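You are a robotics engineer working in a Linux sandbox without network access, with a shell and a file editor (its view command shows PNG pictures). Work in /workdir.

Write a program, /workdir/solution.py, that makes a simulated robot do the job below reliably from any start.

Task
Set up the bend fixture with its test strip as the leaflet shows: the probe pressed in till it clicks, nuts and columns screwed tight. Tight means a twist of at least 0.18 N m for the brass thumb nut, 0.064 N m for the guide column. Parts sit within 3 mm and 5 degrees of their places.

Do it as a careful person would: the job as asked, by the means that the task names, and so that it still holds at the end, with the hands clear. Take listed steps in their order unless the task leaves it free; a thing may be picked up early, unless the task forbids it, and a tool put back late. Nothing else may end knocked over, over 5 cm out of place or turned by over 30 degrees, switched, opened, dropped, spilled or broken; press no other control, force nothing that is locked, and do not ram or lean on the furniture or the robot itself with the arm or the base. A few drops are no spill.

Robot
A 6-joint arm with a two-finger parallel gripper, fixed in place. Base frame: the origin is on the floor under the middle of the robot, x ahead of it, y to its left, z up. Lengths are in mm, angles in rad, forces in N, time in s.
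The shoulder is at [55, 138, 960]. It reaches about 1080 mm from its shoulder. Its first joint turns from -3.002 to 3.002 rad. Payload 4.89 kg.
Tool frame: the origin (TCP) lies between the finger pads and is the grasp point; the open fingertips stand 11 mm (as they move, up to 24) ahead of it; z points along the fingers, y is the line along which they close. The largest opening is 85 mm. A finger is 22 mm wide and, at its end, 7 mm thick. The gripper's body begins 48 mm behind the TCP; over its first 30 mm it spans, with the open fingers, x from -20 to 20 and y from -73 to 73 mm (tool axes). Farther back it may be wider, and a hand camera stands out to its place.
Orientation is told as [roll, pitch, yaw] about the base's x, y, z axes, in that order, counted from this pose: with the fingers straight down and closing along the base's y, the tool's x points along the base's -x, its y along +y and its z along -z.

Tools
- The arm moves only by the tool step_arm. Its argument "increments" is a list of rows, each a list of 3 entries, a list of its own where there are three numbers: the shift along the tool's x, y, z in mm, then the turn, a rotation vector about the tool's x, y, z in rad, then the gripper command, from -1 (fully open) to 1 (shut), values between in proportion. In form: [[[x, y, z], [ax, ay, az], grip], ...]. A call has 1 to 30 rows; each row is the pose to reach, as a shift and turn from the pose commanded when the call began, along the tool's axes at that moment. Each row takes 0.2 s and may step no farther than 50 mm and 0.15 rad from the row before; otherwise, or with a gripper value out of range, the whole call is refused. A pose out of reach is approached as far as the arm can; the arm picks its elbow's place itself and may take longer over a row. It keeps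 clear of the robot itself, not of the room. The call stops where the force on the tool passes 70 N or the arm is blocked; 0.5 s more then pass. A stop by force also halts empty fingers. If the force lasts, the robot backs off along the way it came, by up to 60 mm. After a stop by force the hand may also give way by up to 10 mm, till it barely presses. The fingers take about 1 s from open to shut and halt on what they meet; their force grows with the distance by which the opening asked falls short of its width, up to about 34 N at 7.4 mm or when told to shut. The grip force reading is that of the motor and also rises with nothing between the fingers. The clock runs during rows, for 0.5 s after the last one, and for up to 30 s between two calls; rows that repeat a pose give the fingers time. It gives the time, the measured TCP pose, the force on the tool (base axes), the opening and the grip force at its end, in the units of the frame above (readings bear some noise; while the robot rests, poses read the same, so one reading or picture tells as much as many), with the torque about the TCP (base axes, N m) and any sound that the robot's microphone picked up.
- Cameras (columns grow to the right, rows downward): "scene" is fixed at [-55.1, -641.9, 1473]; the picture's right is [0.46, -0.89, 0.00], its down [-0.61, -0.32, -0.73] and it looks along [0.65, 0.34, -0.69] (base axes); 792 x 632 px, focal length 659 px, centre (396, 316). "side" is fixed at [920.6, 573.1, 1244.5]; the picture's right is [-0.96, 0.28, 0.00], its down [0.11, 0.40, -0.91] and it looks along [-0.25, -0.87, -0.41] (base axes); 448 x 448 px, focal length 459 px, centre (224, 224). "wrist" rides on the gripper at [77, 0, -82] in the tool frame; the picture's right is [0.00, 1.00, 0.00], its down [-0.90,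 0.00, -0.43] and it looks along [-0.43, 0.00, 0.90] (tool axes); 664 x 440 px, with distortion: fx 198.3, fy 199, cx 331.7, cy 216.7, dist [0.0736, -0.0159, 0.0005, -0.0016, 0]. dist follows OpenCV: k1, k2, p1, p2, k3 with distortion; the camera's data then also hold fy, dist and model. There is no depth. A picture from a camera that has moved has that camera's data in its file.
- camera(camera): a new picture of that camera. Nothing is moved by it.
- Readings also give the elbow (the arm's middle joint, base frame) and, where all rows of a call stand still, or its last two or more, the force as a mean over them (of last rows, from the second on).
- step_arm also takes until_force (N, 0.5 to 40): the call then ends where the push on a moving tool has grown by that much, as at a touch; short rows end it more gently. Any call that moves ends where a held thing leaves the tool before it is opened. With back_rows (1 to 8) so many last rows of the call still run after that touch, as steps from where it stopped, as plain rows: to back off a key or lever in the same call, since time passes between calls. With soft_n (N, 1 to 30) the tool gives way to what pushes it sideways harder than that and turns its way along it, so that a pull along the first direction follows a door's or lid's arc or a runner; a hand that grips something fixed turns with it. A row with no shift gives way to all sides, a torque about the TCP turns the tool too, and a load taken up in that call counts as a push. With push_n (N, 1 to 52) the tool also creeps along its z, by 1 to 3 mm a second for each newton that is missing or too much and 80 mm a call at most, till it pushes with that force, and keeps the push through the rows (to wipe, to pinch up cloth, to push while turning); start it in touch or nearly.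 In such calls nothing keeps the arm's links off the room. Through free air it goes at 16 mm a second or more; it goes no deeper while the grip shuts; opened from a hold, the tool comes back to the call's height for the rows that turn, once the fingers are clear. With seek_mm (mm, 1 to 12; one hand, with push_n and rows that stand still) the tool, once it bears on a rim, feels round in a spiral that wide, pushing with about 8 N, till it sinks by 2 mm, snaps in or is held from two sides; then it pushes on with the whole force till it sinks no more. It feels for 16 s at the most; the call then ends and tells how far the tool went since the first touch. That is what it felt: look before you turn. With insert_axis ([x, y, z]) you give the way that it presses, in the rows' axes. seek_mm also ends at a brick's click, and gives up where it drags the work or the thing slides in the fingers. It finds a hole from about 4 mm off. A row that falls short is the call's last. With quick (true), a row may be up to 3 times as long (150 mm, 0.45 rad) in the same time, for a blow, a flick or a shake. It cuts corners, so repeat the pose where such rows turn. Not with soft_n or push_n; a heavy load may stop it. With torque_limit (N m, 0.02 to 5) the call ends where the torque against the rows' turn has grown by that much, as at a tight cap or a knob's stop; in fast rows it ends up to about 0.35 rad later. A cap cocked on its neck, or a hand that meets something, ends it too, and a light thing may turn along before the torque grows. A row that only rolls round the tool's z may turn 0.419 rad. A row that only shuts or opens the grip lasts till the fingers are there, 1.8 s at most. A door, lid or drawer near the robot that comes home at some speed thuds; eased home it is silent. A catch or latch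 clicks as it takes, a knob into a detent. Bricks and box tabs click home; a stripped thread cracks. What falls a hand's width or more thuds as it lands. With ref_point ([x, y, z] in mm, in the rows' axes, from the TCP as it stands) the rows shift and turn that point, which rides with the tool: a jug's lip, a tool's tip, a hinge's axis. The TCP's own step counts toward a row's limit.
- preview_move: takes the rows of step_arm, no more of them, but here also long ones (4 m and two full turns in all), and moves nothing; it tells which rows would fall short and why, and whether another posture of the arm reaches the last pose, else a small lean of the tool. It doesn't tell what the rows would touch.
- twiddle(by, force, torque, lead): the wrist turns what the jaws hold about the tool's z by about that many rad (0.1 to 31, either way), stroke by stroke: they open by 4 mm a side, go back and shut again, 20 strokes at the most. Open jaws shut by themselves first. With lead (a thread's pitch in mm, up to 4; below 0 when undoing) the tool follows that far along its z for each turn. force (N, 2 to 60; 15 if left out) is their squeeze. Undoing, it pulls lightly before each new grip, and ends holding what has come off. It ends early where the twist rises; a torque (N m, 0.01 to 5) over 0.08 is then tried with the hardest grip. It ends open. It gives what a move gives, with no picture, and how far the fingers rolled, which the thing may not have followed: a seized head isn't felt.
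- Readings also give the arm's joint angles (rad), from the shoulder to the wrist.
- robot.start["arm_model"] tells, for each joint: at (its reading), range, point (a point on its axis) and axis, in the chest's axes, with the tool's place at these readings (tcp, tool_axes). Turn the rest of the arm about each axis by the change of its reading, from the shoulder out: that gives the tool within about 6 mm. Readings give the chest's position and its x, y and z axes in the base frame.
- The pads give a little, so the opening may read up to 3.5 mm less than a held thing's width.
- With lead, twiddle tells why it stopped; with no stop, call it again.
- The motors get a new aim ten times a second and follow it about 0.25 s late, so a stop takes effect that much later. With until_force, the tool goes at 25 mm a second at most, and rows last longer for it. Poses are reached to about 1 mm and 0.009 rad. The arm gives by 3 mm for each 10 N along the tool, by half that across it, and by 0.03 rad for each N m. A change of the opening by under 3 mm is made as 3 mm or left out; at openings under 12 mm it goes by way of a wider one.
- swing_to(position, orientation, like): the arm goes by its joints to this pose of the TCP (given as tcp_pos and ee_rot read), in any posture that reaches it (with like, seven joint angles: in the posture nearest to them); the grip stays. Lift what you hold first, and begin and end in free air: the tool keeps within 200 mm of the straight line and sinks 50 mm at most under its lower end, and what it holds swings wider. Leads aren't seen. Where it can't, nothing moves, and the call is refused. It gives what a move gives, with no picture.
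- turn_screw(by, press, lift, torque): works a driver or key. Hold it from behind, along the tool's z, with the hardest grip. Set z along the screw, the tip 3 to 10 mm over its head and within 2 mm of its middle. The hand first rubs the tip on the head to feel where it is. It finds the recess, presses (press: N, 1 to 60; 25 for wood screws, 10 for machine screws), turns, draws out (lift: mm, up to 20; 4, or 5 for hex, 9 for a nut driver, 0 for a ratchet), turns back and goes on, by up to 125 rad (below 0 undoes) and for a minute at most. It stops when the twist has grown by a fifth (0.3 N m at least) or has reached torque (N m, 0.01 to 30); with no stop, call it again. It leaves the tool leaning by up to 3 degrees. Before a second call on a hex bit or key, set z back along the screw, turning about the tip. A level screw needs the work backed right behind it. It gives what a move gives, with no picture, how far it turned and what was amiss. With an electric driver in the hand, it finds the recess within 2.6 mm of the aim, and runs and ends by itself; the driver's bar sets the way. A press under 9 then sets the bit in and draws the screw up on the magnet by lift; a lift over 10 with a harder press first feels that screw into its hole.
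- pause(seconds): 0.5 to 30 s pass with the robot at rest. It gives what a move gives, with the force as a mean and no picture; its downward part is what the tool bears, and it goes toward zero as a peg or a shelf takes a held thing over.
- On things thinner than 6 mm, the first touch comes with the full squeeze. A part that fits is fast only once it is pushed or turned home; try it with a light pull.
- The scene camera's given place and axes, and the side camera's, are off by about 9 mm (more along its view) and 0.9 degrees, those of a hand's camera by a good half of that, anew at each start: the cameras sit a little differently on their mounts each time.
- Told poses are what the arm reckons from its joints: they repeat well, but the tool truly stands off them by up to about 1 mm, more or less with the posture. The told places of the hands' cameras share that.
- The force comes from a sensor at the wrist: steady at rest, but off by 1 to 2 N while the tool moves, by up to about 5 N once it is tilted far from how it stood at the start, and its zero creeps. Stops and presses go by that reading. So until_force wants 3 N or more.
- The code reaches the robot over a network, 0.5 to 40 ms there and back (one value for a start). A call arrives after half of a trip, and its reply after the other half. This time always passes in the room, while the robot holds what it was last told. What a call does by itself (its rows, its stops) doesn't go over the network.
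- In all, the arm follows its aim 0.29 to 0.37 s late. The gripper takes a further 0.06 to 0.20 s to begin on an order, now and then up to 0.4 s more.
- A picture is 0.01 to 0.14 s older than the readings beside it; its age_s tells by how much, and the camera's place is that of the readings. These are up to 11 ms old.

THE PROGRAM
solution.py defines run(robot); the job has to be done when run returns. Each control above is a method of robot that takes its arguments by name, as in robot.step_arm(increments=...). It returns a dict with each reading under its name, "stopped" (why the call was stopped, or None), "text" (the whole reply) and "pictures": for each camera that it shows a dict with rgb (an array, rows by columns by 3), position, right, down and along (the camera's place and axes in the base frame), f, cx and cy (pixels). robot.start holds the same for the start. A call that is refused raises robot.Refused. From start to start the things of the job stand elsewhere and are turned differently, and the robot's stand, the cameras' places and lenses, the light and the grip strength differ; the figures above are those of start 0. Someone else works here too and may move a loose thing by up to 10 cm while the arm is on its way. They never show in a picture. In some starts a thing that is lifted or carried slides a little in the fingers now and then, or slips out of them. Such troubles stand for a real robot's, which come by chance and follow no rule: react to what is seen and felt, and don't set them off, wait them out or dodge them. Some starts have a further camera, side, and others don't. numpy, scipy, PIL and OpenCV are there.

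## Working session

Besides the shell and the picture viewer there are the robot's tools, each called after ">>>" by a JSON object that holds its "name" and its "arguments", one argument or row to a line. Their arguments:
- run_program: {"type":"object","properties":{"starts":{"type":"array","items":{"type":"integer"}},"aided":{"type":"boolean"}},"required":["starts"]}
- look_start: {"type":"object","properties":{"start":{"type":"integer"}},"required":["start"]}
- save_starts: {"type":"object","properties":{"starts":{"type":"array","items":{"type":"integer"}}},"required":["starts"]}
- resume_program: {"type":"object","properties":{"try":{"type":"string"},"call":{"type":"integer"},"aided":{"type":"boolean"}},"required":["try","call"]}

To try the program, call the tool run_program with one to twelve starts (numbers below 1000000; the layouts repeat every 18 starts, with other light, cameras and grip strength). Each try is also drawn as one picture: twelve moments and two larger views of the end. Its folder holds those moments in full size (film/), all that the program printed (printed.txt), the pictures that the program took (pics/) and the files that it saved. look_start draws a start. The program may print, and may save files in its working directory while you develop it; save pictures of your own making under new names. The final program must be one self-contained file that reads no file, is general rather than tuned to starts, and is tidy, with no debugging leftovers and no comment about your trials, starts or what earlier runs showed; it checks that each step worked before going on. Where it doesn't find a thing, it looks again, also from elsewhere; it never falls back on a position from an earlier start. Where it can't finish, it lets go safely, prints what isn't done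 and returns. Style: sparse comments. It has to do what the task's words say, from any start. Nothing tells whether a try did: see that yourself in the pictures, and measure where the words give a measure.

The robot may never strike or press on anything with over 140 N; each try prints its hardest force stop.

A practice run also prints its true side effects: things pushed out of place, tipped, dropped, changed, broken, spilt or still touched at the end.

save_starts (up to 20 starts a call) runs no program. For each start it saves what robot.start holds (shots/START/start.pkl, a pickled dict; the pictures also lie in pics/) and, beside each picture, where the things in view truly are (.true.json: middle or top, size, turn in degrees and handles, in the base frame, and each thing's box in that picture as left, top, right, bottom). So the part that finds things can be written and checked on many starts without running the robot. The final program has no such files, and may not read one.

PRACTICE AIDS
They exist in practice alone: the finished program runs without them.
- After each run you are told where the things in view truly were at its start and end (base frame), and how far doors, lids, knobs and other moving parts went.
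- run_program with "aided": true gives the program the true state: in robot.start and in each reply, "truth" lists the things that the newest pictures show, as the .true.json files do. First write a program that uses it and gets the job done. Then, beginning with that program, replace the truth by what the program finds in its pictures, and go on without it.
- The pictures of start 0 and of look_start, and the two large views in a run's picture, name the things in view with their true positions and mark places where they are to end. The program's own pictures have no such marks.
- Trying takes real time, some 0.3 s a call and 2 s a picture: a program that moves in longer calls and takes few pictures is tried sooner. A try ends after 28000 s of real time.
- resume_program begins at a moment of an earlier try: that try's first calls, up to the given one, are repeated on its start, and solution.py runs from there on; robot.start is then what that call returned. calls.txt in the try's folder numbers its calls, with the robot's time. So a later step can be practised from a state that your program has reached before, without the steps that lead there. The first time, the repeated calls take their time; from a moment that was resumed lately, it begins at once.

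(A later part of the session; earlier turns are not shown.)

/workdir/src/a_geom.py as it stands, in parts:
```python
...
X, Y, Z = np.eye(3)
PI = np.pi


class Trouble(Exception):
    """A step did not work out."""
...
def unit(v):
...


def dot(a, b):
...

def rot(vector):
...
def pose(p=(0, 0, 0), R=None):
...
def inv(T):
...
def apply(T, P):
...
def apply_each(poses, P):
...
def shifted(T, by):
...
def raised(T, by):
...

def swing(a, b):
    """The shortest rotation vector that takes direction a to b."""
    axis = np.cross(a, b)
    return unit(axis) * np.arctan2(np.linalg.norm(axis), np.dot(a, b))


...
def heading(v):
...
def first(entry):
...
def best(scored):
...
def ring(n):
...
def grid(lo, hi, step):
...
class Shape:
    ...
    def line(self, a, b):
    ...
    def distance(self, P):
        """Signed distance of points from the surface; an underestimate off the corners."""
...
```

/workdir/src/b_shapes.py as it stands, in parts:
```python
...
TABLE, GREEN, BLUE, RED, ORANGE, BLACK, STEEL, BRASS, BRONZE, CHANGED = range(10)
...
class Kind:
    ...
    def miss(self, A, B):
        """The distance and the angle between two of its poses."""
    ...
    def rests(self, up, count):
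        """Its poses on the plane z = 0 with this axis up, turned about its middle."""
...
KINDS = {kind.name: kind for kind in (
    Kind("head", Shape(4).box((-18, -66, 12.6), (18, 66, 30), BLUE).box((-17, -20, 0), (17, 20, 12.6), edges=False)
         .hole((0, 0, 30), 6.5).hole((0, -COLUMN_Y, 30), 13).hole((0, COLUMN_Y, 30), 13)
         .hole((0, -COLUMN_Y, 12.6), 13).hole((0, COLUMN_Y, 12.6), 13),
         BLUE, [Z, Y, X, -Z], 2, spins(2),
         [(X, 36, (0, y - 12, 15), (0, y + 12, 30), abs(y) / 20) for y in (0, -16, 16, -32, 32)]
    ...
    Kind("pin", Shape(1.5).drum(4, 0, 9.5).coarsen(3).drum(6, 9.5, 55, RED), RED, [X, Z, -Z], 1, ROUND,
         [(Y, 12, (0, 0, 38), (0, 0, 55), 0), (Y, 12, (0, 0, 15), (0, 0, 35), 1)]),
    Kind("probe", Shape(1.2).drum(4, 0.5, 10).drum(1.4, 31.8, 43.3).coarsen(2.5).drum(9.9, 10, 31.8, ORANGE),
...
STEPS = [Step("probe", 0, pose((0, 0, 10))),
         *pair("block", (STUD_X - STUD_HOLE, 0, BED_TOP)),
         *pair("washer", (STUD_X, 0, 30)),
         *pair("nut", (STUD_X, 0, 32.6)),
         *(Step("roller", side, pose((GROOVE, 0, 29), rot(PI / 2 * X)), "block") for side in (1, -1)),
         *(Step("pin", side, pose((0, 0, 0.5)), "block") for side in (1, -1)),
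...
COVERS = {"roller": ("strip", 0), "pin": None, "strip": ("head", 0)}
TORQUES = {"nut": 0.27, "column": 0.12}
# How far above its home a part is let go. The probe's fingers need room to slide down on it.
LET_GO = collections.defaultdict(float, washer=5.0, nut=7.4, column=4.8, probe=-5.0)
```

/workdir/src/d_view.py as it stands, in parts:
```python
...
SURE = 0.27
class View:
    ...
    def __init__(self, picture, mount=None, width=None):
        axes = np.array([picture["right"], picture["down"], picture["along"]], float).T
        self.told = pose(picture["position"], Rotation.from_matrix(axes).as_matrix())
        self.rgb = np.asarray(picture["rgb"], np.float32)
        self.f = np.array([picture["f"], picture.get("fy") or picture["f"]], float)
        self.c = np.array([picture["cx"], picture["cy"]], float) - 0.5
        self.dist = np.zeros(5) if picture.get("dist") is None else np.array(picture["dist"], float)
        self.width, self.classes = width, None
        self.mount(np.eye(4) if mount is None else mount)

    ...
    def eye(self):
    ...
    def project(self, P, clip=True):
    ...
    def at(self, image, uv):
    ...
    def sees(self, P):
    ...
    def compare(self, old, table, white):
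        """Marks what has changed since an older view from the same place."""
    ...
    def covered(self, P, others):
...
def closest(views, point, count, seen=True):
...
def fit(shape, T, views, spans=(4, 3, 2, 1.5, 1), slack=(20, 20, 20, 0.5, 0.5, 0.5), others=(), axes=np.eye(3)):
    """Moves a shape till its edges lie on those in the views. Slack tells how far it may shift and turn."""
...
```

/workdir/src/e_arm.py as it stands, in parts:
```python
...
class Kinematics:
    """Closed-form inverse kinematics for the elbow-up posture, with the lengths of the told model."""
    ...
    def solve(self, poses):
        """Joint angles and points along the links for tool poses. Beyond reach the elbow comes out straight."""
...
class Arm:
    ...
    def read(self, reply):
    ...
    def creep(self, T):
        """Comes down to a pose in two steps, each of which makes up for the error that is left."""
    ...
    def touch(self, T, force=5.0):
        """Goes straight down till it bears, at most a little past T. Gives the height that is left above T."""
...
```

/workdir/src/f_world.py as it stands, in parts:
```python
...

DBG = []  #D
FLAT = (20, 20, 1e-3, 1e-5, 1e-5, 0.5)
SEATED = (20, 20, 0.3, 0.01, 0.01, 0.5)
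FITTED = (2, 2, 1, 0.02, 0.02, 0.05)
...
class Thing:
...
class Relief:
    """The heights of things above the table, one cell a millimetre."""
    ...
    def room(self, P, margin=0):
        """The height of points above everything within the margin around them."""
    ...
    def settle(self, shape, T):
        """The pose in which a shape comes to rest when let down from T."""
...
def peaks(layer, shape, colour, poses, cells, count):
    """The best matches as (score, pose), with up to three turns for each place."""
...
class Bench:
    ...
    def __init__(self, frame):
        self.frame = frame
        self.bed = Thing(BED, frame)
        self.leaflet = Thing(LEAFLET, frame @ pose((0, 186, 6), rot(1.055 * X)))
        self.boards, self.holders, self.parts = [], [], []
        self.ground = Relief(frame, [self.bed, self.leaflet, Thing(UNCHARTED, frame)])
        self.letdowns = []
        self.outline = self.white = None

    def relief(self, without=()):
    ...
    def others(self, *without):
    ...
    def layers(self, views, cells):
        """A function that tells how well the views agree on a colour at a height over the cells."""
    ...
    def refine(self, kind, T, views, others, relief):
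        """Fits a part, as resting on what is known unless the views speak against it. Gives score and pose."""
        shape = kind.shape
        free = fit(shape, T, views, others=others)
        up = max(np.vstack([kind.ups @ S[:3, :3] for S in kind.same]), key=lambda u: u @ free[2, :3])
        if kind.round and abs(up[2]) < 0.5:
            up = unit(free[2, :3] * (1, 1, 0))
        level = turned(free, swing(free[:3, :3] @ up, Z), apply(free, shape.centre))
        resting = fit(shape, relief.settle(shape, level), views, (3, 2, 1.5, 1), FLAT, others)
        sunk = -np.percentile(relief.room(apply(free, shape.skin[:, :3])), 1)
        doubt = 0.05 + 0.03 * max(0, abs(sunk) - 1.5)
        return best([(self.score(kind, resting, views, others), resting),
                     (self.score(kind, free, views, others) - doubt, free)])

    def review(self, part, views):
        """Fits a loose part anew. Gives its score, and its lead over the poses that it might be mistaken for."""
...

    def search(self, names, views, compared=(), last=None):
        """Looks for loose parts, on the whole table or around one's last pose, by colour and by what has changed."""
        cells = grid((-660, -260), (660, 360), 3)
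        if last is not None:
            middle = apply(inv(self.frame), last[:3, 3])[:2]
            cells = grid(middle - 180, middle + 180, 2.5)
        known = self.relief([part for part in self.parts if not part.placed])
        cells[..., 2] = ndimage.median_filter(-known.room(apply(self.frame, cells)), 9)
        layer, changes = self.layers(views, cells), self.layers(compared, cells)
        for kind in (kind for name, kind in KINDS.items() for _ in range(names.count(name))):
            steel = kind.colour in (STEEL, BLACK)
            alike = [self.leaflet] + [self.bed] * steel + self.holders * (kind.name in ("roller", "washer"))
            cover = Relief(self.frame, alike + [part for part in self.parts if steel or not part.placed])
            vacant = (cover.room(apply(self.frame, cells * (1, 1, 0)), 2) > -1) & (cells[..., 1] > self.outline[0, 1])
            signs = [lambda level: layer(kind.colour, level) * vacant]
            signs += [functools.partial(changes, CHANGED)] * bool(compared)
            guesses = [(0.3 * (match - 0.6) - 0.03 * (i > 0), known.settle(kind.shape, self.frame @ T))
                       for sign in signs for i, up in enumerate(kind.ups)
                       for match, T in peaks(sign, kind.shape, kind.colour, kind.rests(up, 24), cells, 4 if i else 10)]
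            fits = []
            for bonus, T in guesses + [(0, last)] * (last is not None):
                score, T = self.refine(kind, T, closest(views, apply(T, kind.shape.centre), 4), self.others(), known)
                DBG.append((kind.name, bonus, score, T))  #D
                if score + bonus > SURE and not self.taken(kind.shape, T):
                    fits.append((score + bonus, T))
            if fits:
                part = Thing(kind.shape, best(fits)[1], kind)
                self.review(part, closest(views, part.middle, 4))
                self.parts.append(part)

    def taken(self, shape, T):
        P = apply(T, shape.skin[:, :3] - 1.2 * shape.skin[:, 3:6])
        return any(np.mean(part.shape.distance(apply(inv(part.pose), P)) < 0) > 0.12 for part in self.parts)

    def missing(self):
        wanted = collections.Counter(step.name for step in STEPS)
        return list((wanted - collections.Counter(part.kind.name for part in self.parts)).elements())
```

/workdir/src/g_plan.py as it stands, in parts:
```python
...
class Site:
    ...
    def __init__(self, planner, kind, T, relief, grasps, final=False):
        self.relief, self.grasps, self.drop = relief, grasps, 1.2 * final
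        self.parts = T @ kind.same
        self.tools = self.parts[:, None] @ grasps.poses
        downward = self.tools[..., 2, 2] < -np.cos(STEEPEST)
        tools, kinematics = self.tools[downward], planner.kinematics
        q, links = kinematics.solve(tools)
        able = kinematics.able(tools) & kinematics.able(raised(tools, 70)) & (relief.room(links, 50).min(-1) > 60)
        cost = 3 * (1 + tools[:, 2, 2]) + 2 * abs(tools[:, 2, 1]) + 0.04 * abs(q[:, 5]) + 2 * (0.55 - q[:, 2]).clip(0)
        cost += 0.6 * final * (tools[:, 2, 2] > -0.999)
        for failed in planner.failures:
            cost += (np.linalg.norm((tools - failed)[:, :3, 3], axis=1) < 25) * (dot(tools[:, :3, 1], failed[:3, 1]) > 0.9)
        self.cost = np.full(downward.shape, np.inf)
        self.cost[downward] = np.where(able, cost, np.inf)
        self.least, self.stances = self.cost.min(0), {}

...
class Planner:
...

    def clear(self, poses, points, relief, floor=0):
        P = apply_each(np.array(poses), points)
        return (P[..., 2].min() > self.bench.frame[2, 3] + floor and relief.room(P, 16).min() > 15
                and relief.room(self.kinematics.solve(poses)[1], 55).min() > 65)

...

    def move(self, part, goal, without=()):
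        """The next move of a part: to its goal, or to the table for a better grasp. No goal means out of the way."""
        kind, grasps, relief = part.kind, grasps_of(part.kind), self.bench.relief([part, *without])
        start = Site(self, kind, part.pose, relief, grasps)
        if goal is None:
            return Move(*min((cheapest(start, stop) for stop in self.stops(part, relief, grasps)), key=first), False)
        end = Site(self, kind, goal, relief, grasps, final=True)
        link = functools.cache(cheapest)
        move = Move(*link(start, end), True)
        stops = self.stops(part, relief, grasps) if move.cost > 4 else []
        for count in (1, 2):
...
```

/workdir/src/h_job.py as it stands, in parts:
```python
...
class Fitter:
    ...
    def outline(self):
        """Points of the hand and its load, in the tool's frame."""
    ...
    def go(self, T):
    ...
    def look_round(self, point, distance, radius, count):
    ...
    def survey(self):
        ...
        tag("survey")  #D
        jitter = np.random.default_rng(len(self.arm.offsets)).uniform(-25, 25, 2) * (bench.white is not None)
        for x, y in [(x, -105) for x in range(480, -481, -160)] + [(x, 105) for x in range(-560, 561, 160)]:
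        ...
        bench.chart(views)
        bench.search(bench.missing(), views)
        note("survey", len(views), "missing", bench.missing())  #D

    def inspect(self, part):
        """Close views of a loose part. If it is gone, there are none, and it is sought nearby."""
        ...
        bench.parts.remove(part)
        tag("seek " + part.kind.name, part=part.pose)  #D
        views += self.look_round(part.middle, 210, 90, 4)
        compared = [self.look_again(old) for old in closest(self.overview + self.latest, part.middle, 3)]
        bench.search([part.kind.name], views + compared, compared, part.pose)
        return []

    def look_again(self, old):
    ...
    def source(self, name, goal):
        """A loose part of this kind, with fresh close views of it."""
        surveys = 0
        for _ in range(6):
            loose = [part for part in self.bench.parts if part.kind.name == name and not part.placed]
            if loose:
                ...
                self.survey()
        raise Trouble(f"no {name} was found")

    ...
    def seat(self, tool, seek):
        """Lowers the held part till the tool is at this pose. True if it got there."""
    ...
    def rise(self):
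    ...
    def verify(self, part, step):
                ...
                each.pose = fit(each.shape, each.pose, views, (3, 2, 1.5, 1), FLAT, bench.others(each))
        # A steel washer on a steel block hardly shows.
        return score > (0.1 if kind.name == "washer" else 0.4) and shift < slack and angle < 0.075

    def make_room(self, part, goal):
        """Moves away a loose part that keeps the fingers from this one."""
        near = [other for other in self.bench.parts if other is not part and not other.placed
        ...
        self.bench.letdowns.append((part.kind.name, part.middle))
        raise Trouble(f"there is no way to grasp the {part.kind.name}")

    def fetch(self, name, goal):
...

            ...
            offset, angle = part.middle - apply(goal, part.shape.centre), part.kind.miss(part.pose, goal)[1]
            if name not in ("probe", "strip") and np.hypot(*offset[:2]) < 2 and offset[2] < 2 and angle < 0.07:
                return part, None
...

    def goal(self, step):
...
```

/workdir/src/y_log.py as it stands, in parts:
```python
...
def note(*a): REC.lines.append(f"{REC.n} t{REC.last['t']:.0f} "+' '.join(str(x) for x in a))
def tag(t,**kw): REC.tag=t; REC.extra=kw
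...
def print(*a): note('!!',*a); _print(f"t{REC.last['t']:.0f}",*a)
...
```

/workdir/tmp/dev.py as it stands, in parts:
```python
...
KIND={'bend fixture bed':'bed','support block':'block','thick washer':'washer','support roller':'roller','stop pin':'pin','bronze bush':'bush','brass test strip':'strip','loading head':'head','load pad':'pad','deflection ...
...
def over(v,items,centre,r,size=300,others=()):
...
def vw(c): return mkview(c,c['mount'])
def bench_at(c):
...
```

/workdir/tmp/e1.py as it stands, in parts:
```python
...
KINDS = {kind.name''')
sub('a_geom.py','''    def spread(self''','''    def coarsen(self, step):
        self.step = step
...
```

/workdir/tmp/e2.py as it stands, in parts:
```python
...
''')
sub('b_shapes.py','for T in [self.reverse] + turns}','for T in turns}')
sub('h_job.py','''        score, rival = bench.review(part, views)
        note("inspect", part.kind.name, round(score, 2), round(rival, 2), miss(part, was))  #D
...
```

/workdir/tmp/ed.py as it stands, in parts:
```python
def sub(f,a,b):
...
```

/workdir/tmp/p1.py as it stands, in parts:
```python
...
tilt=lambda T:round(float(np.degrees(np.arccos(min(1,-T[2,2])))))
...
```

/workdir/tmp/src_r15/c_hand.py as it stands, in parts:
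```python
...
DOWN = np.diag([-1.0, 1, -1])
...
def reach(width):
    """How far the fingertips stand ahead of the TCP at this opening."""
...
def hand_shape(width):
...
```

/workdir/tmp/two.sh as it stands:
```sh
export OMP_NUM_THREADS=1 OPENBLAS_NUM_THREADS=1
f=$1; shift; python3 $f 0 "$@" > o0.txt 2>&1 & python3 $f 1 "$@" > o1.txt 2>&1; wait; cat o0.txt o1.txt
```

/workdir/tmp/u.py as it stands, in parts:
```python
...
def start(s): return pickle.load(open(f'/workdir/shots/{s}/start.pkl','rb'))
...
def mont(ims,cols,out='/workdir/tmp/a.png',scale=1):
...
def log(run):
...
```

View /workdir/tmp/a.png

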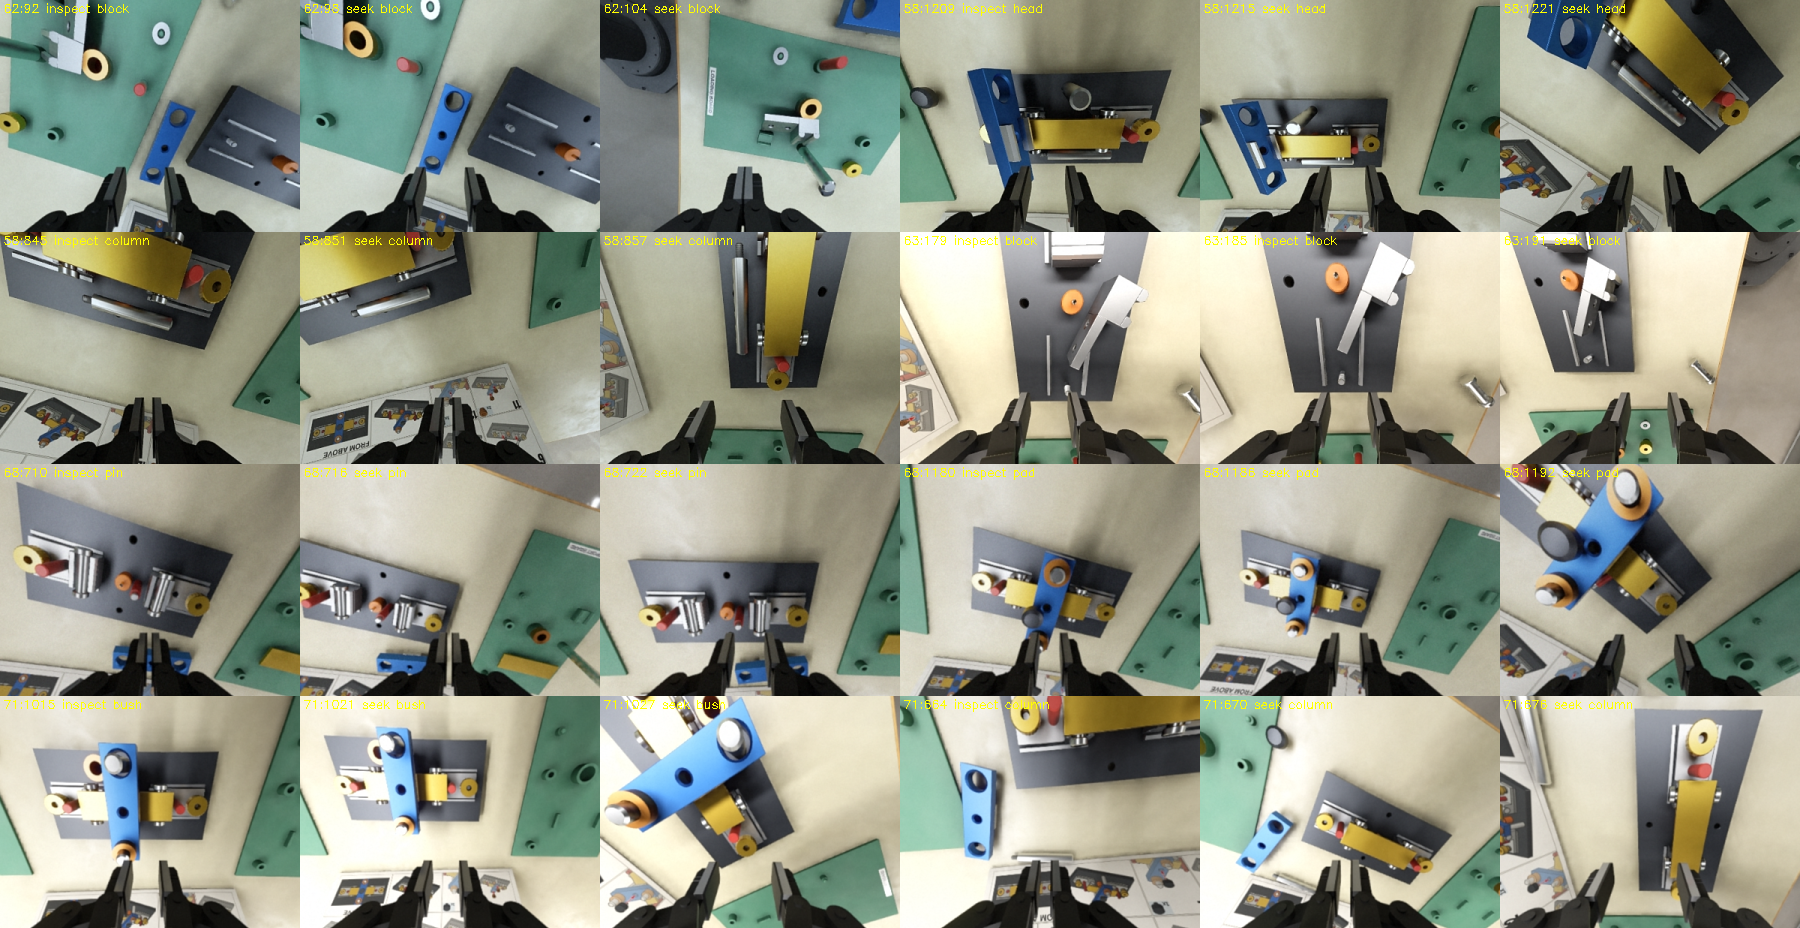

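```bash
cd /workdir/tmp; cat > e3.py <<'E'
from ed import sub
s=open('/workdir/src/f_world.py').read()
a=s.index('            fits = []\n            for bonus, T in guesses'); b=s.index('    def taken(')
s=s[:a]+'''            fits = self.sift(kind, guesses + [(0, last)] * (last is not None), views, known)
            if compared and fits[0][0] < 0.6:
                fits += self.sift(kind, self.tumbles(kind, views, compared, middle, known), views, known)
                for _ in range(3):
                    fits.sort(key=first, reverse=True)
                    shaken = jiggled(np.array([T for _, T in fits[:8]] * 4), kind.shape.centre, 3, 0.2)
                    fits += self.sift(kind, [(0, T) for T in shaken], views, known)
            score, T = best(fits)
            if score > SURE:
                part = Thing(kind.shape, T, kind)
                self.review(part, closest(views, part.middle, 4))
                self.parts.append(part)

    def sift(self, kind, guesses, views, known):
        """Fits each guess; gives the scores and poses, the best first."""
        fits = [(0, self.frame)]
        for bonus, T in guesses:
            score, T = self.refine(kind, T, closest(views, apply(T, kind.shape.centre), 4), self.others(), known)
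            fits += [(score + bonus, T)] * (not self.taken(kind.shape, T))
        return sorted(fits, key=first, reverse=True)

    def tumbles(self, kind, views, compared, middle, known):
        """Guesses for a part that lies any way up on other things: the poses that best cover what has changed."""
        shape, corner = kind.shape, np.r_[middle - 180, 0]
        cells = grid(corner, corner + 360, 3)
        layer, changes = self.layers(views, cells), self.layers(compared, cells)
        signs = np.array([changes(CHANGED, z) * (0.3 + layer(kind.colour, z)) for z in range(0, 150, 3)]).T
        P = RANDOM.permutation(shape.skin[:, :3] - shape.skin[:, 3:6])[:200]

        def let_down(poses):
            poses[:, 2, 3] += 1 - known.room(apply_each(poses, P), -1).min(1)
            index = (apply_each(inv(self.frame) @ poses, P) - corner) / 3
            return ndimage.map_coordinates(signs, index.T, order=0).mean(0), poses

        odds = signs.max(2).T.ravel().astype(float) ** 4 + 1e-9
        places = apply(self.frame, RANDOM.choice(cells.reshape(-1, 3), 8000, p=odds / odds.sum()))
        cover, poses = let_down(jiggled(np.array([pose(p - shape.centre) for p in places]), shape.centre, 1, 9))
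        for count in range(1500, 300, -40):
            keep = np.argsort(-cover)[:count]
            gain, moved = let_down(jiggled(poses[keep], shape.centre, 2, 0.15))
            better = gain > cover[keep]
            cover, poses = np.maximum(gain, cover[keep]), np.where(better[:, None, None], moved, poses[keep])
        guesses = []
        for T in poses[np.argsort(-cover)]:
            if len(guesses) < 50 and all(np.dot(kind.miss(T, other), (1, 20)) > 9 for _, other in guesses):
                guesses.append((0, T))
        return guesses

'''+s[b:]
s=s.replace("DBG = []  #D\n","")
open('/workdir/src/f_world.py','w').write(s)
sub('a_geom.py','PI = np.pi\n','PI = np.pi\nRANDOM = np.random.default_rng(0)\n')
sub('a_geom.py','def swing(a, b):','''def jiggled(poses, centre, shift, angle):
    """The poses, each shifted and turned at random about this point of its own frame."""
    change = np.tile(np.eye(4), (len(poses), 1, 1))
    change[:, :3, :3] = Rotation.from_rotvec(RANDOM.normal(0, angle, (len(poses), 3))).as_matrix()
    change[:, :3, 3] = RANDOM.normal(0, shift, (len(poses), 3))
    return poses @ pose(centre) @ change @ pose(-centre)


def swing(a, b):''')
sub('h_job.py','np.random.default_rng(len(self.arm.offsets)).uniform','RANDOM.uniform')
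E
python3 e3.py; cat > mkcases.py <<'E'
from dev import *
import pickle
cases=[]
for d in sorted(glob.glob('/workdir/runs/%03d_*/log.pkl'%int(sys.argv[1]))):
    s=int(d.split('start')[1].split('/')[0]); l=pickle.load(open(d,'rb')); seen=[]
    for i,c in enumerate(l):
        if c['tag'].startswith('seek') and not l[i-1]['tag'].startswith('seek'):
            j=i
            while j<len(l) and l[j]['tag']==c['tag']: j+=1
            cs=l[i-2:j]; name=c['tag'].split()[1]
            for x in cs:
                if 'old' in x: x['oldc']=min(l[:i],key=lambda o:np.linalg.norm(o['position']-x['old'][:3,3])-1e-7*o['n'])
            known=[apply(T,KINDS[k].shape.centre) for k,T,h,p in c['bench']['parts'] if k==name]
            tr=[t for x in cs for t in x['truth'] or [] if KIND.get(t['name'])==name and all(np.linalg.norm(k-t['centre'])>5 for k in known)]
            tr=min(tr,key=lambda t:np.linalg.norm(t['centre']-c['part'][:3,3])) if tr else None
            if tr and any(np.linalg.norm(np.subtract(tr['centre'],q))<3 for q in seen): continue
            if tr: seen.append(tr['centre'])
            pickle.dump(dict(s=s,n=c['n'],name=name,cs=cs,truth=tr),open(f"cases/{s}_{c['n']}_{name}.pkl",'wb'))
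E
mkdir -p cases; python3 mkcases.py 16; ls cases | wc -l; cat > s2.py <<'E'
from dev import *
import pickle,re
st=start(0)
def case(f):
    C=pickle.load(open(f,'rb')); cs=C['cs']; c=cs[2]; B=bench_at(c); vs=[]; cmp=[]
    for x in cs:
        x['rgb']=cv2.imdecode(x['png'],1); v=vw(x); vs.append(v)
        if 'oldc' in x: o=x['oldc']; o['rgb']=cv2.imdecode(o['png'],1); v.compare(vw(o),B.frame,B.white); cmp.append(v)
    return C,B,vs,cmp,c['part']
if __name__=='__main__':
  fs=[f for f in sorted(glob.glob('cases/*.pkl')) if len(sys.argv)<3 or re.search(sys.argv[2],f)]
  for f in fs[int(sys.argv[1])::2]:
    C,B,vs,cmp,last=case(f); n=len(B.parts); t=time.time(); B.search([C['name']],vs,cmp,last); tr=C['truth']
    far=tr and abs(apply(inv(B.frame),tr['centre'])-apply(inv(B.frame),last[:3,3]))[:2].max()>175
    if len(B.parts)>n:
        p=B.parts[-1]; near=closest(vs,p.middle,4); sc=B.score(p.kind,p.pose,near,B.others(p)); e=np.linalg.norm(p.middle-tr['centre']) if tr else -1
        cv2.imwrite(f[:-3]+'png',np.hstack([over(v,[(p.shape,p.pose)],p.middle,p.shape.radius*1.3+10,200) for v in near[:2]])[...,::-1])
        if 0<=e<4: print('ok',f[6:-4],f'{sc:.2f} {time.time()-t:.0f}s',end='; ')
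        else: print(f"\n{f[6:-4]} {sc:.2f} err {e:.0f} {apply(inv(B.frame),p.middle).round()} {'far' if far else ''} {time.time()-t:.0f}s")
    else: print(f"\n{f[6:-4]} none {'far' if far else '' if tr else 'notruth'}")
E
timeout 570 bash two.sh s2.py '/(62|63|58|68)_' | grep -v '^$'
```

```text
104
58_1021_column 0.56 err -1 [-16.  44.  28.]  18s
58_1088_column 0.62 err -1 [-207.   87.   12.]  17s
58_1130_column 0.48 err -1 [-208.   87.   12.]  12s
ok 58_129_block 0.64 8s; 
58_309_nut none notruth
ok 58_493_roller 0.63 2s; 
58_648_pin 0.28 err 109 [ 77. 124.  27.]  10s
ok 58_777_strip 0.72 3s; 
58_878_column 0.46 err -1 [-16.  44.  28.]  16s
58_925_column 0.52 err -1 [-15.  46.  28.]  15s
58_973_column 0.54 err -1 [-16.  44.  28.]  17s
ok 62_96_block 0.68 26s; ok 63_189_block 0.70 9s; ok 68_1184_pad 0.66 14s; ok 68_349_nut 0.67 14s; ok 68_550_pin 0.76 11s; ok 68_714_pin 0.57 12s; 
58_1055_column none notruth
58_1112_column 0.57 err -1 [-23.  43.  28.]  15s
58_1213_head 0.43 err 4 [70. -4. 79.]  22s
ok 58_189_block 0.69 9s; ok 58_334_nut 0.62 4s; ok 58_557_roller 0.62 11s; ok 58_68_probe 0.54 2s; 
58_849_column 0.54 err -1 [-16.  44.  28.]  16s
58_907_column 0.48 err -1 [-16.  44.  28.]  17s
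58_949_column 0.52 err -1 [-16.  44.  28.]  16s
58_997_column 0.52 err -1 [-16.  44.  28.]  16s
ok 63_121_block 0.66 7s; ok 68_1070_head 0.69 5s; 
68_160_block none 
ok 68_476_roller 0.53 12s; ok 68_623_pin 0.54 3s; 
68_940_column 0.57 err -1 [ 17. 118.   8.]  16s
```

```bash
cd /workdir/tmp; rm cases/58_{1021,878,925,973,907,949,997,1112,1055,1130}_*; timeout 578 bash two.sh s2.py '/(54|57|60|64|66|71)_' | grep -v '^$' | sed -E 's/ok [0-9]+_[0-9]+_([a-z]+) ([0-9.]+) [0-9]+s;/\1 \2/g'
```

```text
block 0.67 
54_287_washer 0.45 err 179 [ 68. -65.  10.]  11s
roller 0.51 head 0.74 
57_1115_bush 0.46 err 14 [  0. -49. 103.]  19s
block 0.67 pin 0.72 strip 0.75 bush 0.31 pad 0.70 
60_256_nut 0.50 err -1 [ 240. -163.   20.]  11s
pin 0.70 head 0.72 
64_1062_column 0.44 err -1 [177. 137.  54.]  10s
64_1156_column 0.66 err -1 [ -0. -49.  68.]  16s
head 0.81 
64_224_washer 0.59 err -1 [170. -44.   1.]  9s
64_287_washer 0.67 err -1 [171. -46.   1.]  2s
nut 0.64 roller 0.63 pin 0.59 
66_169_washer 0.31 err 187 [277.  56.  16.]  10s
66_296_washer 0.57 err -1 [-367. -167.   16.]  9s
66_339_washer 0.48 err -1 [-103.  -65.   10.]  11s
66_380_washer 0.52 err -1 [ 99. -23.  35.]  12s
66_416_washer 0.33 err -1 [94. 23. 34.]  12s
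66_482_washer 0.62 err -1 [-74.  26.  33.]  12s
roller 0.46 
66_810_pin 0.38 err 11 [-70.   0.  57.]  10s
bush 0.76 block 0.62 
71_348_nut 0.50 err -1 [-187.  -30.   11.]  12s
roller 0.56 
71_692_column 0.49 err -1 [101. 183.   8.]  13s
71_761_column 0.55 err -1 [ 85. 168.   8.]  13s
block 0.66 roller 0.57 probe 0.61 bush 0.65 pad 0.71 
57_240_washer 0.45 err 161 [-63. -23.  35.]  13s
pin 0.62 
57_749_column 0.42 err -1 [275.  83.  14.]  17s
57_928_bush 0.49 err 229 [ -0.  49. 103.]  12s
block 0.52 roller 0.55 
60_668_column 0.40 err -1 [ 133. -212.   42.]  11s
60_906_bush 0.58 err -1 [-145.    5.   13.]  4s
64_1080_column 0.66 err -1 [119.  92.  55.]  4s
block 0.68 
64_1322_bush 0.45 err 15 [ -0.  49. 103.]  17s
washer 0.55 
64_353_washer 0.60 err 124 [  6. -65.  10.]  10s
64_729_roller 0.40 err 56 [44. -2. 49.]  10s
pin 0.69 
66_1047_head 0.71 err 14 [145.  13.  18.]  5s
66_275_washer 0.66 err -1 [-368. -180.   14.]  9s
66_321_washer 0.52 err -1 [-369. -167.   16.]  8s
66_357_washer 0.52 err -1 [-60. -26.  35.]  10s
66_398_washer 0.39 err -1 [-33. 192.  19.]  11s
66_434_washer 0.38 err -1 [90. 21. 30.]  10s
nut 0.42 pin 0.64 pin 0.51 
71_1089_pad none 
71_255_nut 0.59 err -1 [145. -24.  14.]  11s
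71_446_roller 0.42 err 77 [75. -3. 36.]  10s
71_668_column 0.60 err -1 [102. 183.   8.]  14s
71_721_column 0.52 err -1 [102. 183.   8.]  13s
71_932_bush 0.52 err -1 [-195.   22.   13.]  13s
```

```bash
cd /workdir/tmp; cat > e4.py <<'E'
from ed import sub
sub('b_shapes.py','TORQUES = {','''# The least score of a part that is in its place. A steel washer on a steel block hardly shows.
PLAIN = collections.defaultdict(lambda: 0.4, washer=0.1)
TORQUES = {''')
sub('h_job.py','''        # A steel washer on a steel block hardly shows.
        return score > (0.1 if kind.name == "washer" else 0.4) and''','''        return score > PLAIN[kind.name] and''')
sub('f_world.py','''        self.letdowns = []
''','''        self.letdowns, self.seats = [], {}
''')
sub('f_world.py','''        """Fits a part, as resting on what is known unless the views speak against it. Gives score and pose."""''',
'''        """Fits a part as resting on what is known, as lying anyhow or as fallen into its seat. Gives score and pose."""''')
sub('f_world.py','''        return best([(self.score(kind, resting, views, others), resting),
                     (self.score(kind, free, views, others) - doubt, free)])
''','''        fits = [(self.score(kind, resting, views, others), resting), (self.score(kind, free, views, others) - doubt, free)]
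        if kind in self.seats and kind.miss(T, self.seats[kind])[0] < 25:
            seated = fit(shape, self.seats[kind], views, slack=FITTED, others=others)
            score = self.score(kind, seated, views, others)
            fits += [(score + 0.03, seated)] * int(score > PLAIN[kind.name])
        return best(fits)
''')
s=open('/workdir/src/f_world.py').read()
a=s.index('    def search('); b=s.index('    def tumbles(')
s=s[:a]+'''    def guesses(self, kind, cells, layer, known, *signs):
        """Poses in which a part may rest on what is known, by its colour or by other signs, each with a bonus."""
        steel = kind.colour in (STEEL, BLACK)
        alike = [self.leaflet] + [self.bed] * steel + self.holders * (kind.name in ("roller", "washer"))
        cover = Relief(self.frame, alike + [part for part in self.parts if steel or not part.placed])
        vacant = (cover.room(apply(self.frame, cells * (1, 1, 0)), 2) > -1) & (cells[..., 1] > self.outline[0, 1])
        return [(0.3 * (match - 0.6) - 0.03 * (i > 0), known.settle(kind.shape, self.frame @ T))
                for sign in (lambda level: layer(kind.colour, level) * vacant, *signs) for i, up in enumerate(kind.ups)
                for match, T in peaks(sign, kind.shape, kind.colour, kind.rests(up, 24), cells, 4 if i else 10)]

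    def drape(self, cells):
        """Lays the cells over what a loose part can lie on, and gives the relief of that."""
        known = self.relief([part for part in self.parts if not part.placed])
        cells[..., 2] = ndimage.median_filter(-known.room(apply(self.frame, cells)), 9)
        return known

    def sift(self, kind, guesses, views, known):
        fits = [(0, self.frame)]
        for bonus, T in guesses:
            score, T = self.refine(kind, T, closest(views, apply(T, kind.shape.centre), 4), self.others(), known)
            fits += [(score + bonus, T)] * (not self.taken(kind.shape, T))
        return fits

    def enter(self, kind, fits, views):
        score, T = best(fits)
        if score > SURE:
            part = Thing(kind.shape, T, kind)
            self.review(part, closest(views, part.middle, 4))
            self.parts.append(part)

    def search(self, views):
        """Looks for all missing parts on the whole table."""
        cells = grid((-660, -260), (660, 360), 3)
        known, layer = self.drape(cells), self.layers(views, cells)
        for kind in self.missing():
            self.enter(kind, self.sift(kind, self.guesses(kind, cells, layer, known), views, known), views)

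    def search_near(self, kind, last, views, compared):
        """Looks for a lost part around its last pose, with the help of views that show what has changed."""
        middle = apply(inv(self.frame), last[:3, 3])[:2]
        cells = grid(middle - 180, middle + 180, 2.5)
        known, layer, changes = self.drape(cells), self.layers(views, cells), self.layers(compared, cells)

        def novelty(T):
            P = apply(T, kind.shape.skin[:, :3])
            shown = [P[view.sees(P) & ~view.covered(P, self.others())] for view in compared]
            shares = [np.mean(view.at(view.classes, view.project(Q)) >> CHANGED)
                      for view, Q in zip(compared, shown) if len(Q) > len(P) / 3]
            expected = any(kind.miss(T, other)[0] < 8 for other in (last, self.seats.get(kind, last)))
            return 1 if expected else min(1, 0.3 + 1.4 * min(shares, default=0.4))

        def sift(guesses):
            return [(score * novelty(T), T) for score, T in self.sift(kind, guesses, views, known)]

        fits = sift(self.guesses(kind, cells, layer, known, functools.partial(changes, CHANGED))
                    + [(0, last), (0, self.seats.get(kind, last))])
        if best(fits)[0] < 0.6:
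            fits += sift(self.tumbles(kind, views, compared, middle, known))
            for _ in range(3):
                poses = np.array([T for _, T in sorted(fits, key=first)[-8:]] * 4)
                fits += sift([(-0.03, T) for T in jiggled(poses, kind.shape.centre, 3, 0.2)])
        self.enter(kind, fits, views)

'''+s[b:]
open('/workdir/src/f_world.py','w').write(s)
sub('f_world.py','guesses.append((0, T))','guesses.append((-0.03, T))')
sub('f_world.py','''        wanted = collections.Counter(step.name for step in STEPS)
        return list((wanted - collections.Counter(part.kind.name for part in self.parts)).elements())''','''        wanted, known = [KINDS[step.name] for step in STEPS], [part.kind for part in self.parts]
        return [kind for kind in KINDS.values() for _ in range(wanted.count(kind) - known.count(kind))]''')
sub('h_job.py','''        bench.search(bench.missing(), views)
        note("survey", len(views), "missing", bench.missing())  #D''','''        bench.search(views)
        note("survey", len(views), "missing", [k.name for k in bench.missing()])  #D''')
sub('h_job.py','''        tag("seek " + part.kind.name, part=part.pose)  #D
        views += self.look_round(part.middle, 210, 90, 4)
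        compared = [self.look_again(old) for old in closest(self.overview + self.latest, part.middle, 3)]
        bench.search([part.kind.name], views + compared, compared, part.pose)
        return []
''','''        self.seek(part.kind, part.pose, views)
        return []

    def seek(self, kind, T, views=()):
        tag("seek " + kind.name, part=T, seats={k.name: S for k, S in self.bench.seats.items()})  #D
        middle = apply(T, kind.shape.centre)
        views = [*views, *self.look_round(middle, 210, 90, 4)]
        compared = [self.look_again(old) for old in closest(self.overview + self.latest, middle, 3)]
        self.bench.search_near(kind, T, views + compared, compared)
''')
s=open('/workdir/src/h_job.py').read()
a=s.index('        surveys = 0\n'); b=s.index('        raise Trouble(f"no {name} was found")')
s=s[:a]+'''        bench, kind = self.bench, KINDS[name]
        searches = [self.survey, *(functools.partial(self.seek, kind, bench.frame @ pose((x, 0, 0)))
                                   for x in (0, -240, 240, -480, 480)), self.survey]
        for _ in range(6):
            while searches and kind in bench.missing():
                searches.pop(0)()
            loose = [part for part in bench.parts if part.kind is kind and not part.placed]
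            if loose:
                part = min(loose, key=lambda part: (not part.upset, np.linalg.norm(part.middle - goal[:3, 3])))
                if views := self.inspect(part):
                    return part, views
'''+s[b:]
open('/workdir/src/h_job.py','w').write(s)
sub('h_job.py','''        for _ in range(6):
            part, views = self.source(name, goal)''','''        self.bench.seats = {} if name in ("probe", "strip") else {KINDS[name]: goal}
        for _ in range(6):
            part, views = self.source(name, goal)''')
sub('h_job.py','if name not in ("probe", "strip") and np.hypot','if self.bench.seats and np.hypot')
E
python3 e4.py; python3 - <<'E'
s=open('/workdir/tmp/s2.py').read()
s=s.replace("B.search([C['name']],vs,cmp,last)","B.search_near(KINDS[C['name']],last,vs,cmp)")
s=s.replace("    return C,B,","""    name=C['name']; k=sum(p.placed and p.kind.name==name for p in B.parts); sp=[x for x in STEPS if x.name==name]; sp=sp[min(k,len(sp)-1)]
    par=[p for p in B.parts if p.placed and p.kind.name==sp.parent and apply(inv(B.frame),p.middle)[0]*sp.side>=0]
    C['goal']=raised((par[0].pose if par else B.frame)@sp.place,LET_GO[name])
    if name not in('probe','strip'): B.seats={KINDS[name]:C['goal']}
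    return C,B,""")
s=s.replace("        if 0<=e<4:","        mv=Planner(Kinematics(st),B).move(p,C['goal']); pickle.dump(p.pose,open(f[:-3]+'pose','wb'))\n        if np.isinf(mv.cost): print('\\nNOGRASP',f[6:-4])\n        if 0<=e<4:")
open('/workdir/tmp/s2.py','w').write(s)
E
rm cases/66_{296,339,380,416,482,321,357,398,434}_* cases/71_{692,721}_*; (bash two.sh s2.py > s2.out 2>&1 &); sleep 575; cat o0.txt o1.txt | wc
```

```text
     30     217    1348
```

```bash
cd /workdir/tmp; while pgrep -f s2.py >/dev/null; do sleep 5; done; cat s2.out | grep -v '^$' | sed -E 's/ok [0-9]+_[0-9]+_([a-z]+) ([0-9.]+) [0-9]+s;/\1 \2/g; s/  +/ /g' | tr '\n' '|'
```

```text
block 0.67 washer 0.30 roller 0.51 head 0.74 bush 0.73 block 0.67 pin 0.72 strip 0.75 bush 0.29 |58_1088_column 0.62 err -1 [-207. 87. 12.] 18s|block 0.64 |58_309_nut none notruth|roller 0.63 |58_648_pin none |strip 0.72 |60_1006_pad none |60_256_nut 0.50 err -1 [ 240. -163. 20.] 12s|pin 0.70 head 0.72 block 0.68 block 0.70 |64_1080_column 0.66 err -1 [119. 92. 55.] 5s|block 0.68 |64_1322_bush none |washer 0.55 washer 0.46 |64_729_roller 0.39 err 55 [45. -2. 49.] 15s|pin 0.69 |66_1047_head 0.71 err 14 [145. 13. 18.] 7s|66_275_washer 0.58 err -1 [-93. 3. 38.] 11s|roller 0.46 |66_810_pin none |head 0.69 |68_160_block none |roller 0.51 pin 0.54 |68_940_column 0.58 err -1 [ 17. 118. 8.] 18s|71_1089_pad none |71_255_nut 0.59 err -1 [145. -24. 14.] 14s|71_446_roller 0.43 err 74 [67. -3. 36.] 14s|NOGRASP 71_668_column|71_668_column 0.60 err -1 [102. 183. 8.] 18s|71_932_bush 0.52 err -1 [-195. 22. 13.] 16s|block 0.66 roller 0.57 probe 0.61 bush 0.65 pad 0.71 washer 0.39 pin 0.63 |57_749_column 0.43 err -1 [275. 83. 14.] 17s|57_928_bush 0.29 err 6 [-161. 184. 21.] 14s|58_1213_head 0.69 err 10 [75. -3. 73.] 25s|block 0.69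 nut 0.62 roller 0.60 probe 0.54 |58_849_column 0.54 err -1 [-16. 44. 28.] 19s|block 0.52 roller 0.53 |60_668_column 0.37 err -1 [ 133. -210. 40.] 13s|60_906_bush 0.58 err -1 [-145. 5. 13.] 6s|block 0.66 |64_1062_column 0.55 err -1 [175. 135. 54.] 16s|64_1156_column 0.67 err -1 [ -0. -49. 68.] 5s|head 0.81 |64_224_washer 0.59 err -1 [170. -44. 1.] 11s|64_287_washer 0.67 err -1 [171. -46. 1.] 3s|nut 0.64 roller 0.63 pin 0.59 washer 0.34 nut 0.42 pin 0.64 pin 0.51 pad 0.66 nut 0.66 |68_550_pin none |NOGRASP 68_714_pin|pin 0.58 |NOGRASP 71_1019_bush|bush 0.76 block 0.62 |71_348_nut 0.50 err -1 [-187. -30. 11.] 15s|roller 0.56 |71_761_column 0.56 err -1 [ 85. 168. 8.] 16s|
```

```bash
cd /workdir/tmp; cat > e5.py <<'E'
from ed import sub
sub('f_world.py','(not self.taken(kind.shape, T))','(not self.taken(kind, T))')
sub('f_world.py','''    def taken(self, shape, T):
        P = apply(T, shape.skin[:, :3] - 1.2 * shape.skin[:, 3:6])
        return any(np.mean(part.shape.distance(apply(inv(part.pose), P)) < 0) > 0.12 for part in self.parts)
''','''    def taken(self, kind, T):
        """Whether another part is known to be there."""
        P = apply(T, kind.shape.skin[:, :3] - 1.2 * kind.shape.skin[:, 3:6])
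        seated = kind in self.seats and kind.miss(T, self.seats[kind])[0] < 4
        return any(np.mean(part.shape.distance(apply(inv(part.pose), P)) < 0) > 0.12
                   for part in self.parts if not (seated and part.placed))
''')
sub('b_shapes.py','''[(Y, 12, (0, 0, 38), (0, 0, 55), 0), (Y, 12, (0, 0, 15), (0, 0, 35), 1)]),''','''[(Y, 12, (0, 0, lo), (0, 0, hi), cost) for lo, hi, cost in ((38, 55, 0), (15, 35, 1), (10, 22, 2))]),''')
sub('g_plan.py','''    def move(self, part, goal, without=()):''','''    def drag(self, part):
        """A tool pose with the shut fingertips on top of a part, and the shift that draws it out of a tight place."""
        relief, hand = self.bench.relief([part]), hand_shape(0)
        P = apply(part.pose, part.shape.points)
        crest = P[P[:, 2] > P[:, 2].max() - 1].mean(0)

        def hindrance(way):
            return -sum(relief.room(P + k * way, margin).clip(None, 0).mean() for k, margin in ((0.3, 0), (1, 0), (1, 12)))

        ways = sorted(18 * ring(16), key=hindrance)[:4]
        for way, ahead, lean, yaw in itertools.product(ways, (0, 0.3, 0.6), (0, 0.25, 0.5), (0, PI, PI / 2, -PI / 2)):
            R = rot(lean * np.cross(Z, unit(way))) @ rot((heading(way) + yaw) * Z) @ DOWN
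            tools = np.array([pose(crest + (ahead + k) * way - reach(0) * R[:, 2], R) for k in (0, 1)])
            if (self.handy(tools, relief).all() and relief.room(apply_each(tools, hand.fingers), 1).min() > 1
                    and relief.room(apply_each(tools, hand.body), 5).min() > 4):
                return tools[0], way
        raise Trouble(f"there is no way to grasp the {part.kind.name}")

    def move(self, part, goal, without=()):''')
sub('g_plan.py','''        tools, kinematics = self.tools[downward], planner.kinematics
        q, links = kinematics.solve(tools)
        able = kinematics.able(tools) & kinematics.able(raised(tools, 70)) & (relief.room(links, 50).min(-1) > 60)
''','''        tools = self.tools[downward]
        q = planner.kinematics.solve(tools)[0]
''')
sub('g_plan.py','np.where(able, cost, np.inf)','np.where(planner.handy(tools, relief), cost, np.inf)')
sub('g_plan.py','''    def clear(self, poses''','''    def handy(self, poses, relief):
        """Which poses the arm can come down to from above, with its links clear."""
        links = self.kinematics.solve(poses)[1]
        return self.kinematics.able(poses) & self.kinematics.able(raised(poses, 70)) & (relief.room(links, 55).min(-1) > 65)

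    def clear(self, poses''')
sub('h_job.py','''        """Moves away a loose part that keeps the fingers from this one."""''','''        """Moves away a loose part that keeps the fingers from this one, or else draws this one out."""''')
sub('h_job.py','''        raise Trouble(f"there is no way to grasp the {part.kind.name}")
''','''        tool, way = self.planner.drag(part)
        note("drag", part.kind.name, tilt(tool), way)  #D
        self.arm.opening, part.upset = 0, True
        self.go(raised(tool, 35))
        self.arm.creep(raised(tool, 20))
        if abs(self.arm.touch(tool)) > 5:
            raise Trouble(f"the {part.kind.name} was not felt where it was seen")
        self.arm.line(shifted(self.arm.aim, way), 2, push_n=6)
        part.pose = shifted(part.pose, 0.6 * way)
        self.rise()
''')
E
python3 e5.py; cat > s3.py <<'E'
from s2 import *
for f in('71_668_column','68_714_pin','71_1019_bush'):
    C,B,vs,cmp,last=case(f'cases/{f}.pkl'); K=KINDS[C['name']]; p=Thing(K.shape,pickle.load(open(f'cases/{f}.pose','rb')),K); B.parts.append(p); P=Planner(Kinematics(st),B)
    print(f,P.move(p,C['goal']).cost)
    try: T,w=P.drag(p); print(inv(B.frame)@T,w@B.frame[:3,:3])
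    except Trouble as t: print(t)
E
python3 s3.py; bash two.sh s2.py '(64_1322|66_810|71_1089|68_550|60_1006|58_648|68_160|71_446|58_309)' | grep -v '^$'; cat r7.sh; sed -n 1,30p p1.py
```

```text
71_668_column inf
[[ -0.38  -0.92   0.    96.1 ]
 [ -0.92   0.38   0.   183.33]
 [ -0.     0.    -1.    39.63]
 [  0.     0.     0.     1.  ]] [ -6.9  -16.62  -0.  ]
68_714_pin 12.004367265670464
[[ -0.38  -0.92   0.   -18.2 ]
 [ -0.92   0.38  -0.     1.97]
 [ -0.    -0.    -1.    98.84]
 [  0.     0.     0.     1.  ]] [ 6.89 16.63  0.  ]
71_1019_bush inf
[[ -0.62   0.71  -0.34  45.77]
 [  0.62   0.71   0.34 -52.91]
 [  0.48   0.    -0.88  67.08]
 [  0.     0.     0.     1.  ]] [ 12.72 -12.74  -0.  ]
58_309_nut none notruth
60_1006_pad none 
ok 66_810_pin 0.58 5s; ok 68_550_pin 0.76 4s; 
71_446_roller 0.43 err 74 [67. -3. 36.]  13s
58_648_pin none 
ok 64_1322_bush 0.78 6s; 
68_160_block none 
ok 71_1089_pad 0.68 5s; 
export OMP_NUM_THREADS=1 OPENBLAS_NUM_THREADS=1; python3 $1 0 1 2 3 4 5 6 7 8 > o1 2>&1 & python3 $1 9 10 11 12 13 14 15 16 17 > o2 2>&1; wait; cat o1 o2
from dev import *
def bench_of(s):
    parts,fr,out=pickle.load(open(f'w{s}.pkl','rb')); B=Bench(cal(s)[1]); B.leaflet.pose=fr[0]
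    for side,T in zip((-1,1),fr[1:]): B.boards.append(Thing(BOARD,T)); B.holders.append(Thing(holders_shape(side),T))
    B.ground=Relief(B.frame,[B.bed,B.leaflet]+B.boards+B.holders); B.outline=out
    B.parts=[Thing(KINDS[n].shape,T,KINDS[n]) for n,T in parts]; return B
tilt=lambda T:round(float(np.degrees(np.arccos(min(1,-T[2,2])))))
def go(s):
    B=bench_of(s);P=Planner(Kinematics(start(s)),B);done={};o=f'{s}:'
    for st in STEPS:
        goal=(done[st.parent,st.side] if st.parent else B.frame)@st.place;done[st.name,st.side]=goal
        c=[p for p in B.parts if p.kind.name==st.name and not p.placed]
        if not c: o+=f' [no {st.name}]'; p=Thing(KINDS[st.name].shape,goal,KINDS[st.name]);p.placed=True;B.parts.append(p); continue
        p=min(c,key=lambda p:np.linalg.norm(p.middle-goal[:3,3]))
        for k in range(4):
            t=time.time();m=P.move(p,raised(goal,LET_GO[st.name]));t=time.time()-t
            if np.isinf(m.cost): o+=f' [{st.name} NONE {t:.0f}s]';break
            if st.name in('washer','strip') and s==0: print(st.name,(inv(m.take.part)@m.take.tool)[2,3]-reach(m.take.width))
            if m.cost>2.5 or t>3 or not m.final or (st.name in TORQUES and tilt(m.leave.tool)): o+=f' {st.name}{"" if m.final else "*"} {m.cost:.1f} {tilt(m.take.tool)}/{tilt(m.leave.tool)} w{m.take.width:.0f}+{m.take.opening-m.take.width:.0f}'+(f' {t:.0f}s' if t>2 else '')+';'
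            p.pose=m.leave.part
            if m.final: break
        p.pose=goal;p.placed=True
    print(o,flush=True)
if __name__=='__main__':
  for k in KINDS.values():
    t=time.time();g=grasps_of(k)
    if sys.argv[1]=='0': print(k.name,len(g.poses),round(time.time()-t,1),end='; ')
  for s in sys.argv[1:]: go(int(s))
```

```bash
cd /workdir/tmp; cat > s4.py <<'E'
from s2 import *
ims=[]
for f in sys.argv[1:]:
    C,B,vs,cmp,last=case(f'cases/{f}.pkl'); c=np.array(C['truth']['centre'],float); print(f,apply(inv(B.frame),c).round(),C['truth']['tilt'],apply(inv(B.frame),last[:3,3]).round())
    for v in closest(vs,c,4): ims.append(over(v,[],c,70,200))
mont(ims,8)
E
python3 s4.py 58_648_pin 68_160_block 60_1006_pad 71_446_roller; bash r7.sh p1.py | grep -c NONE; cat o1 o2 | grep -E "^(4|13|5|11):" | cut -c1-600
```

```text
58_648_pin [107.  40.  89.] 1 [70.  2. 85.]
68_160_block [-110.  -40.   98.] 15 [-80.  -2.  44.]
60_1006_pad [203. 130.  14.] 152 [168. 120.  13.]
71_446_roller [ 45. -18. 105.] 1 [60. -3. 55.]
1
4: probe 4.5 38/52 w20+14; strip 3.4 37/38 w38+14; column 1.2 23/23 w16+14;
5: probe* 6.8 4/7 w20+14; probe 4.4 37/52 w20+14; column 0.9 15/15 w16+14;
11: probe* 6.8 1/0 w20+14; probe 4.4 37/53 w20+14; head* 10.8 38/52 w17+14; head 4.6 37/53 w36+14;
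13: probe* 9.7 27/22 w20+14; probe 4.5 37/52 w20+14; roller* 6.2 38/37 w12+14; column 1.0 15/15 w16+14; [no head]
```

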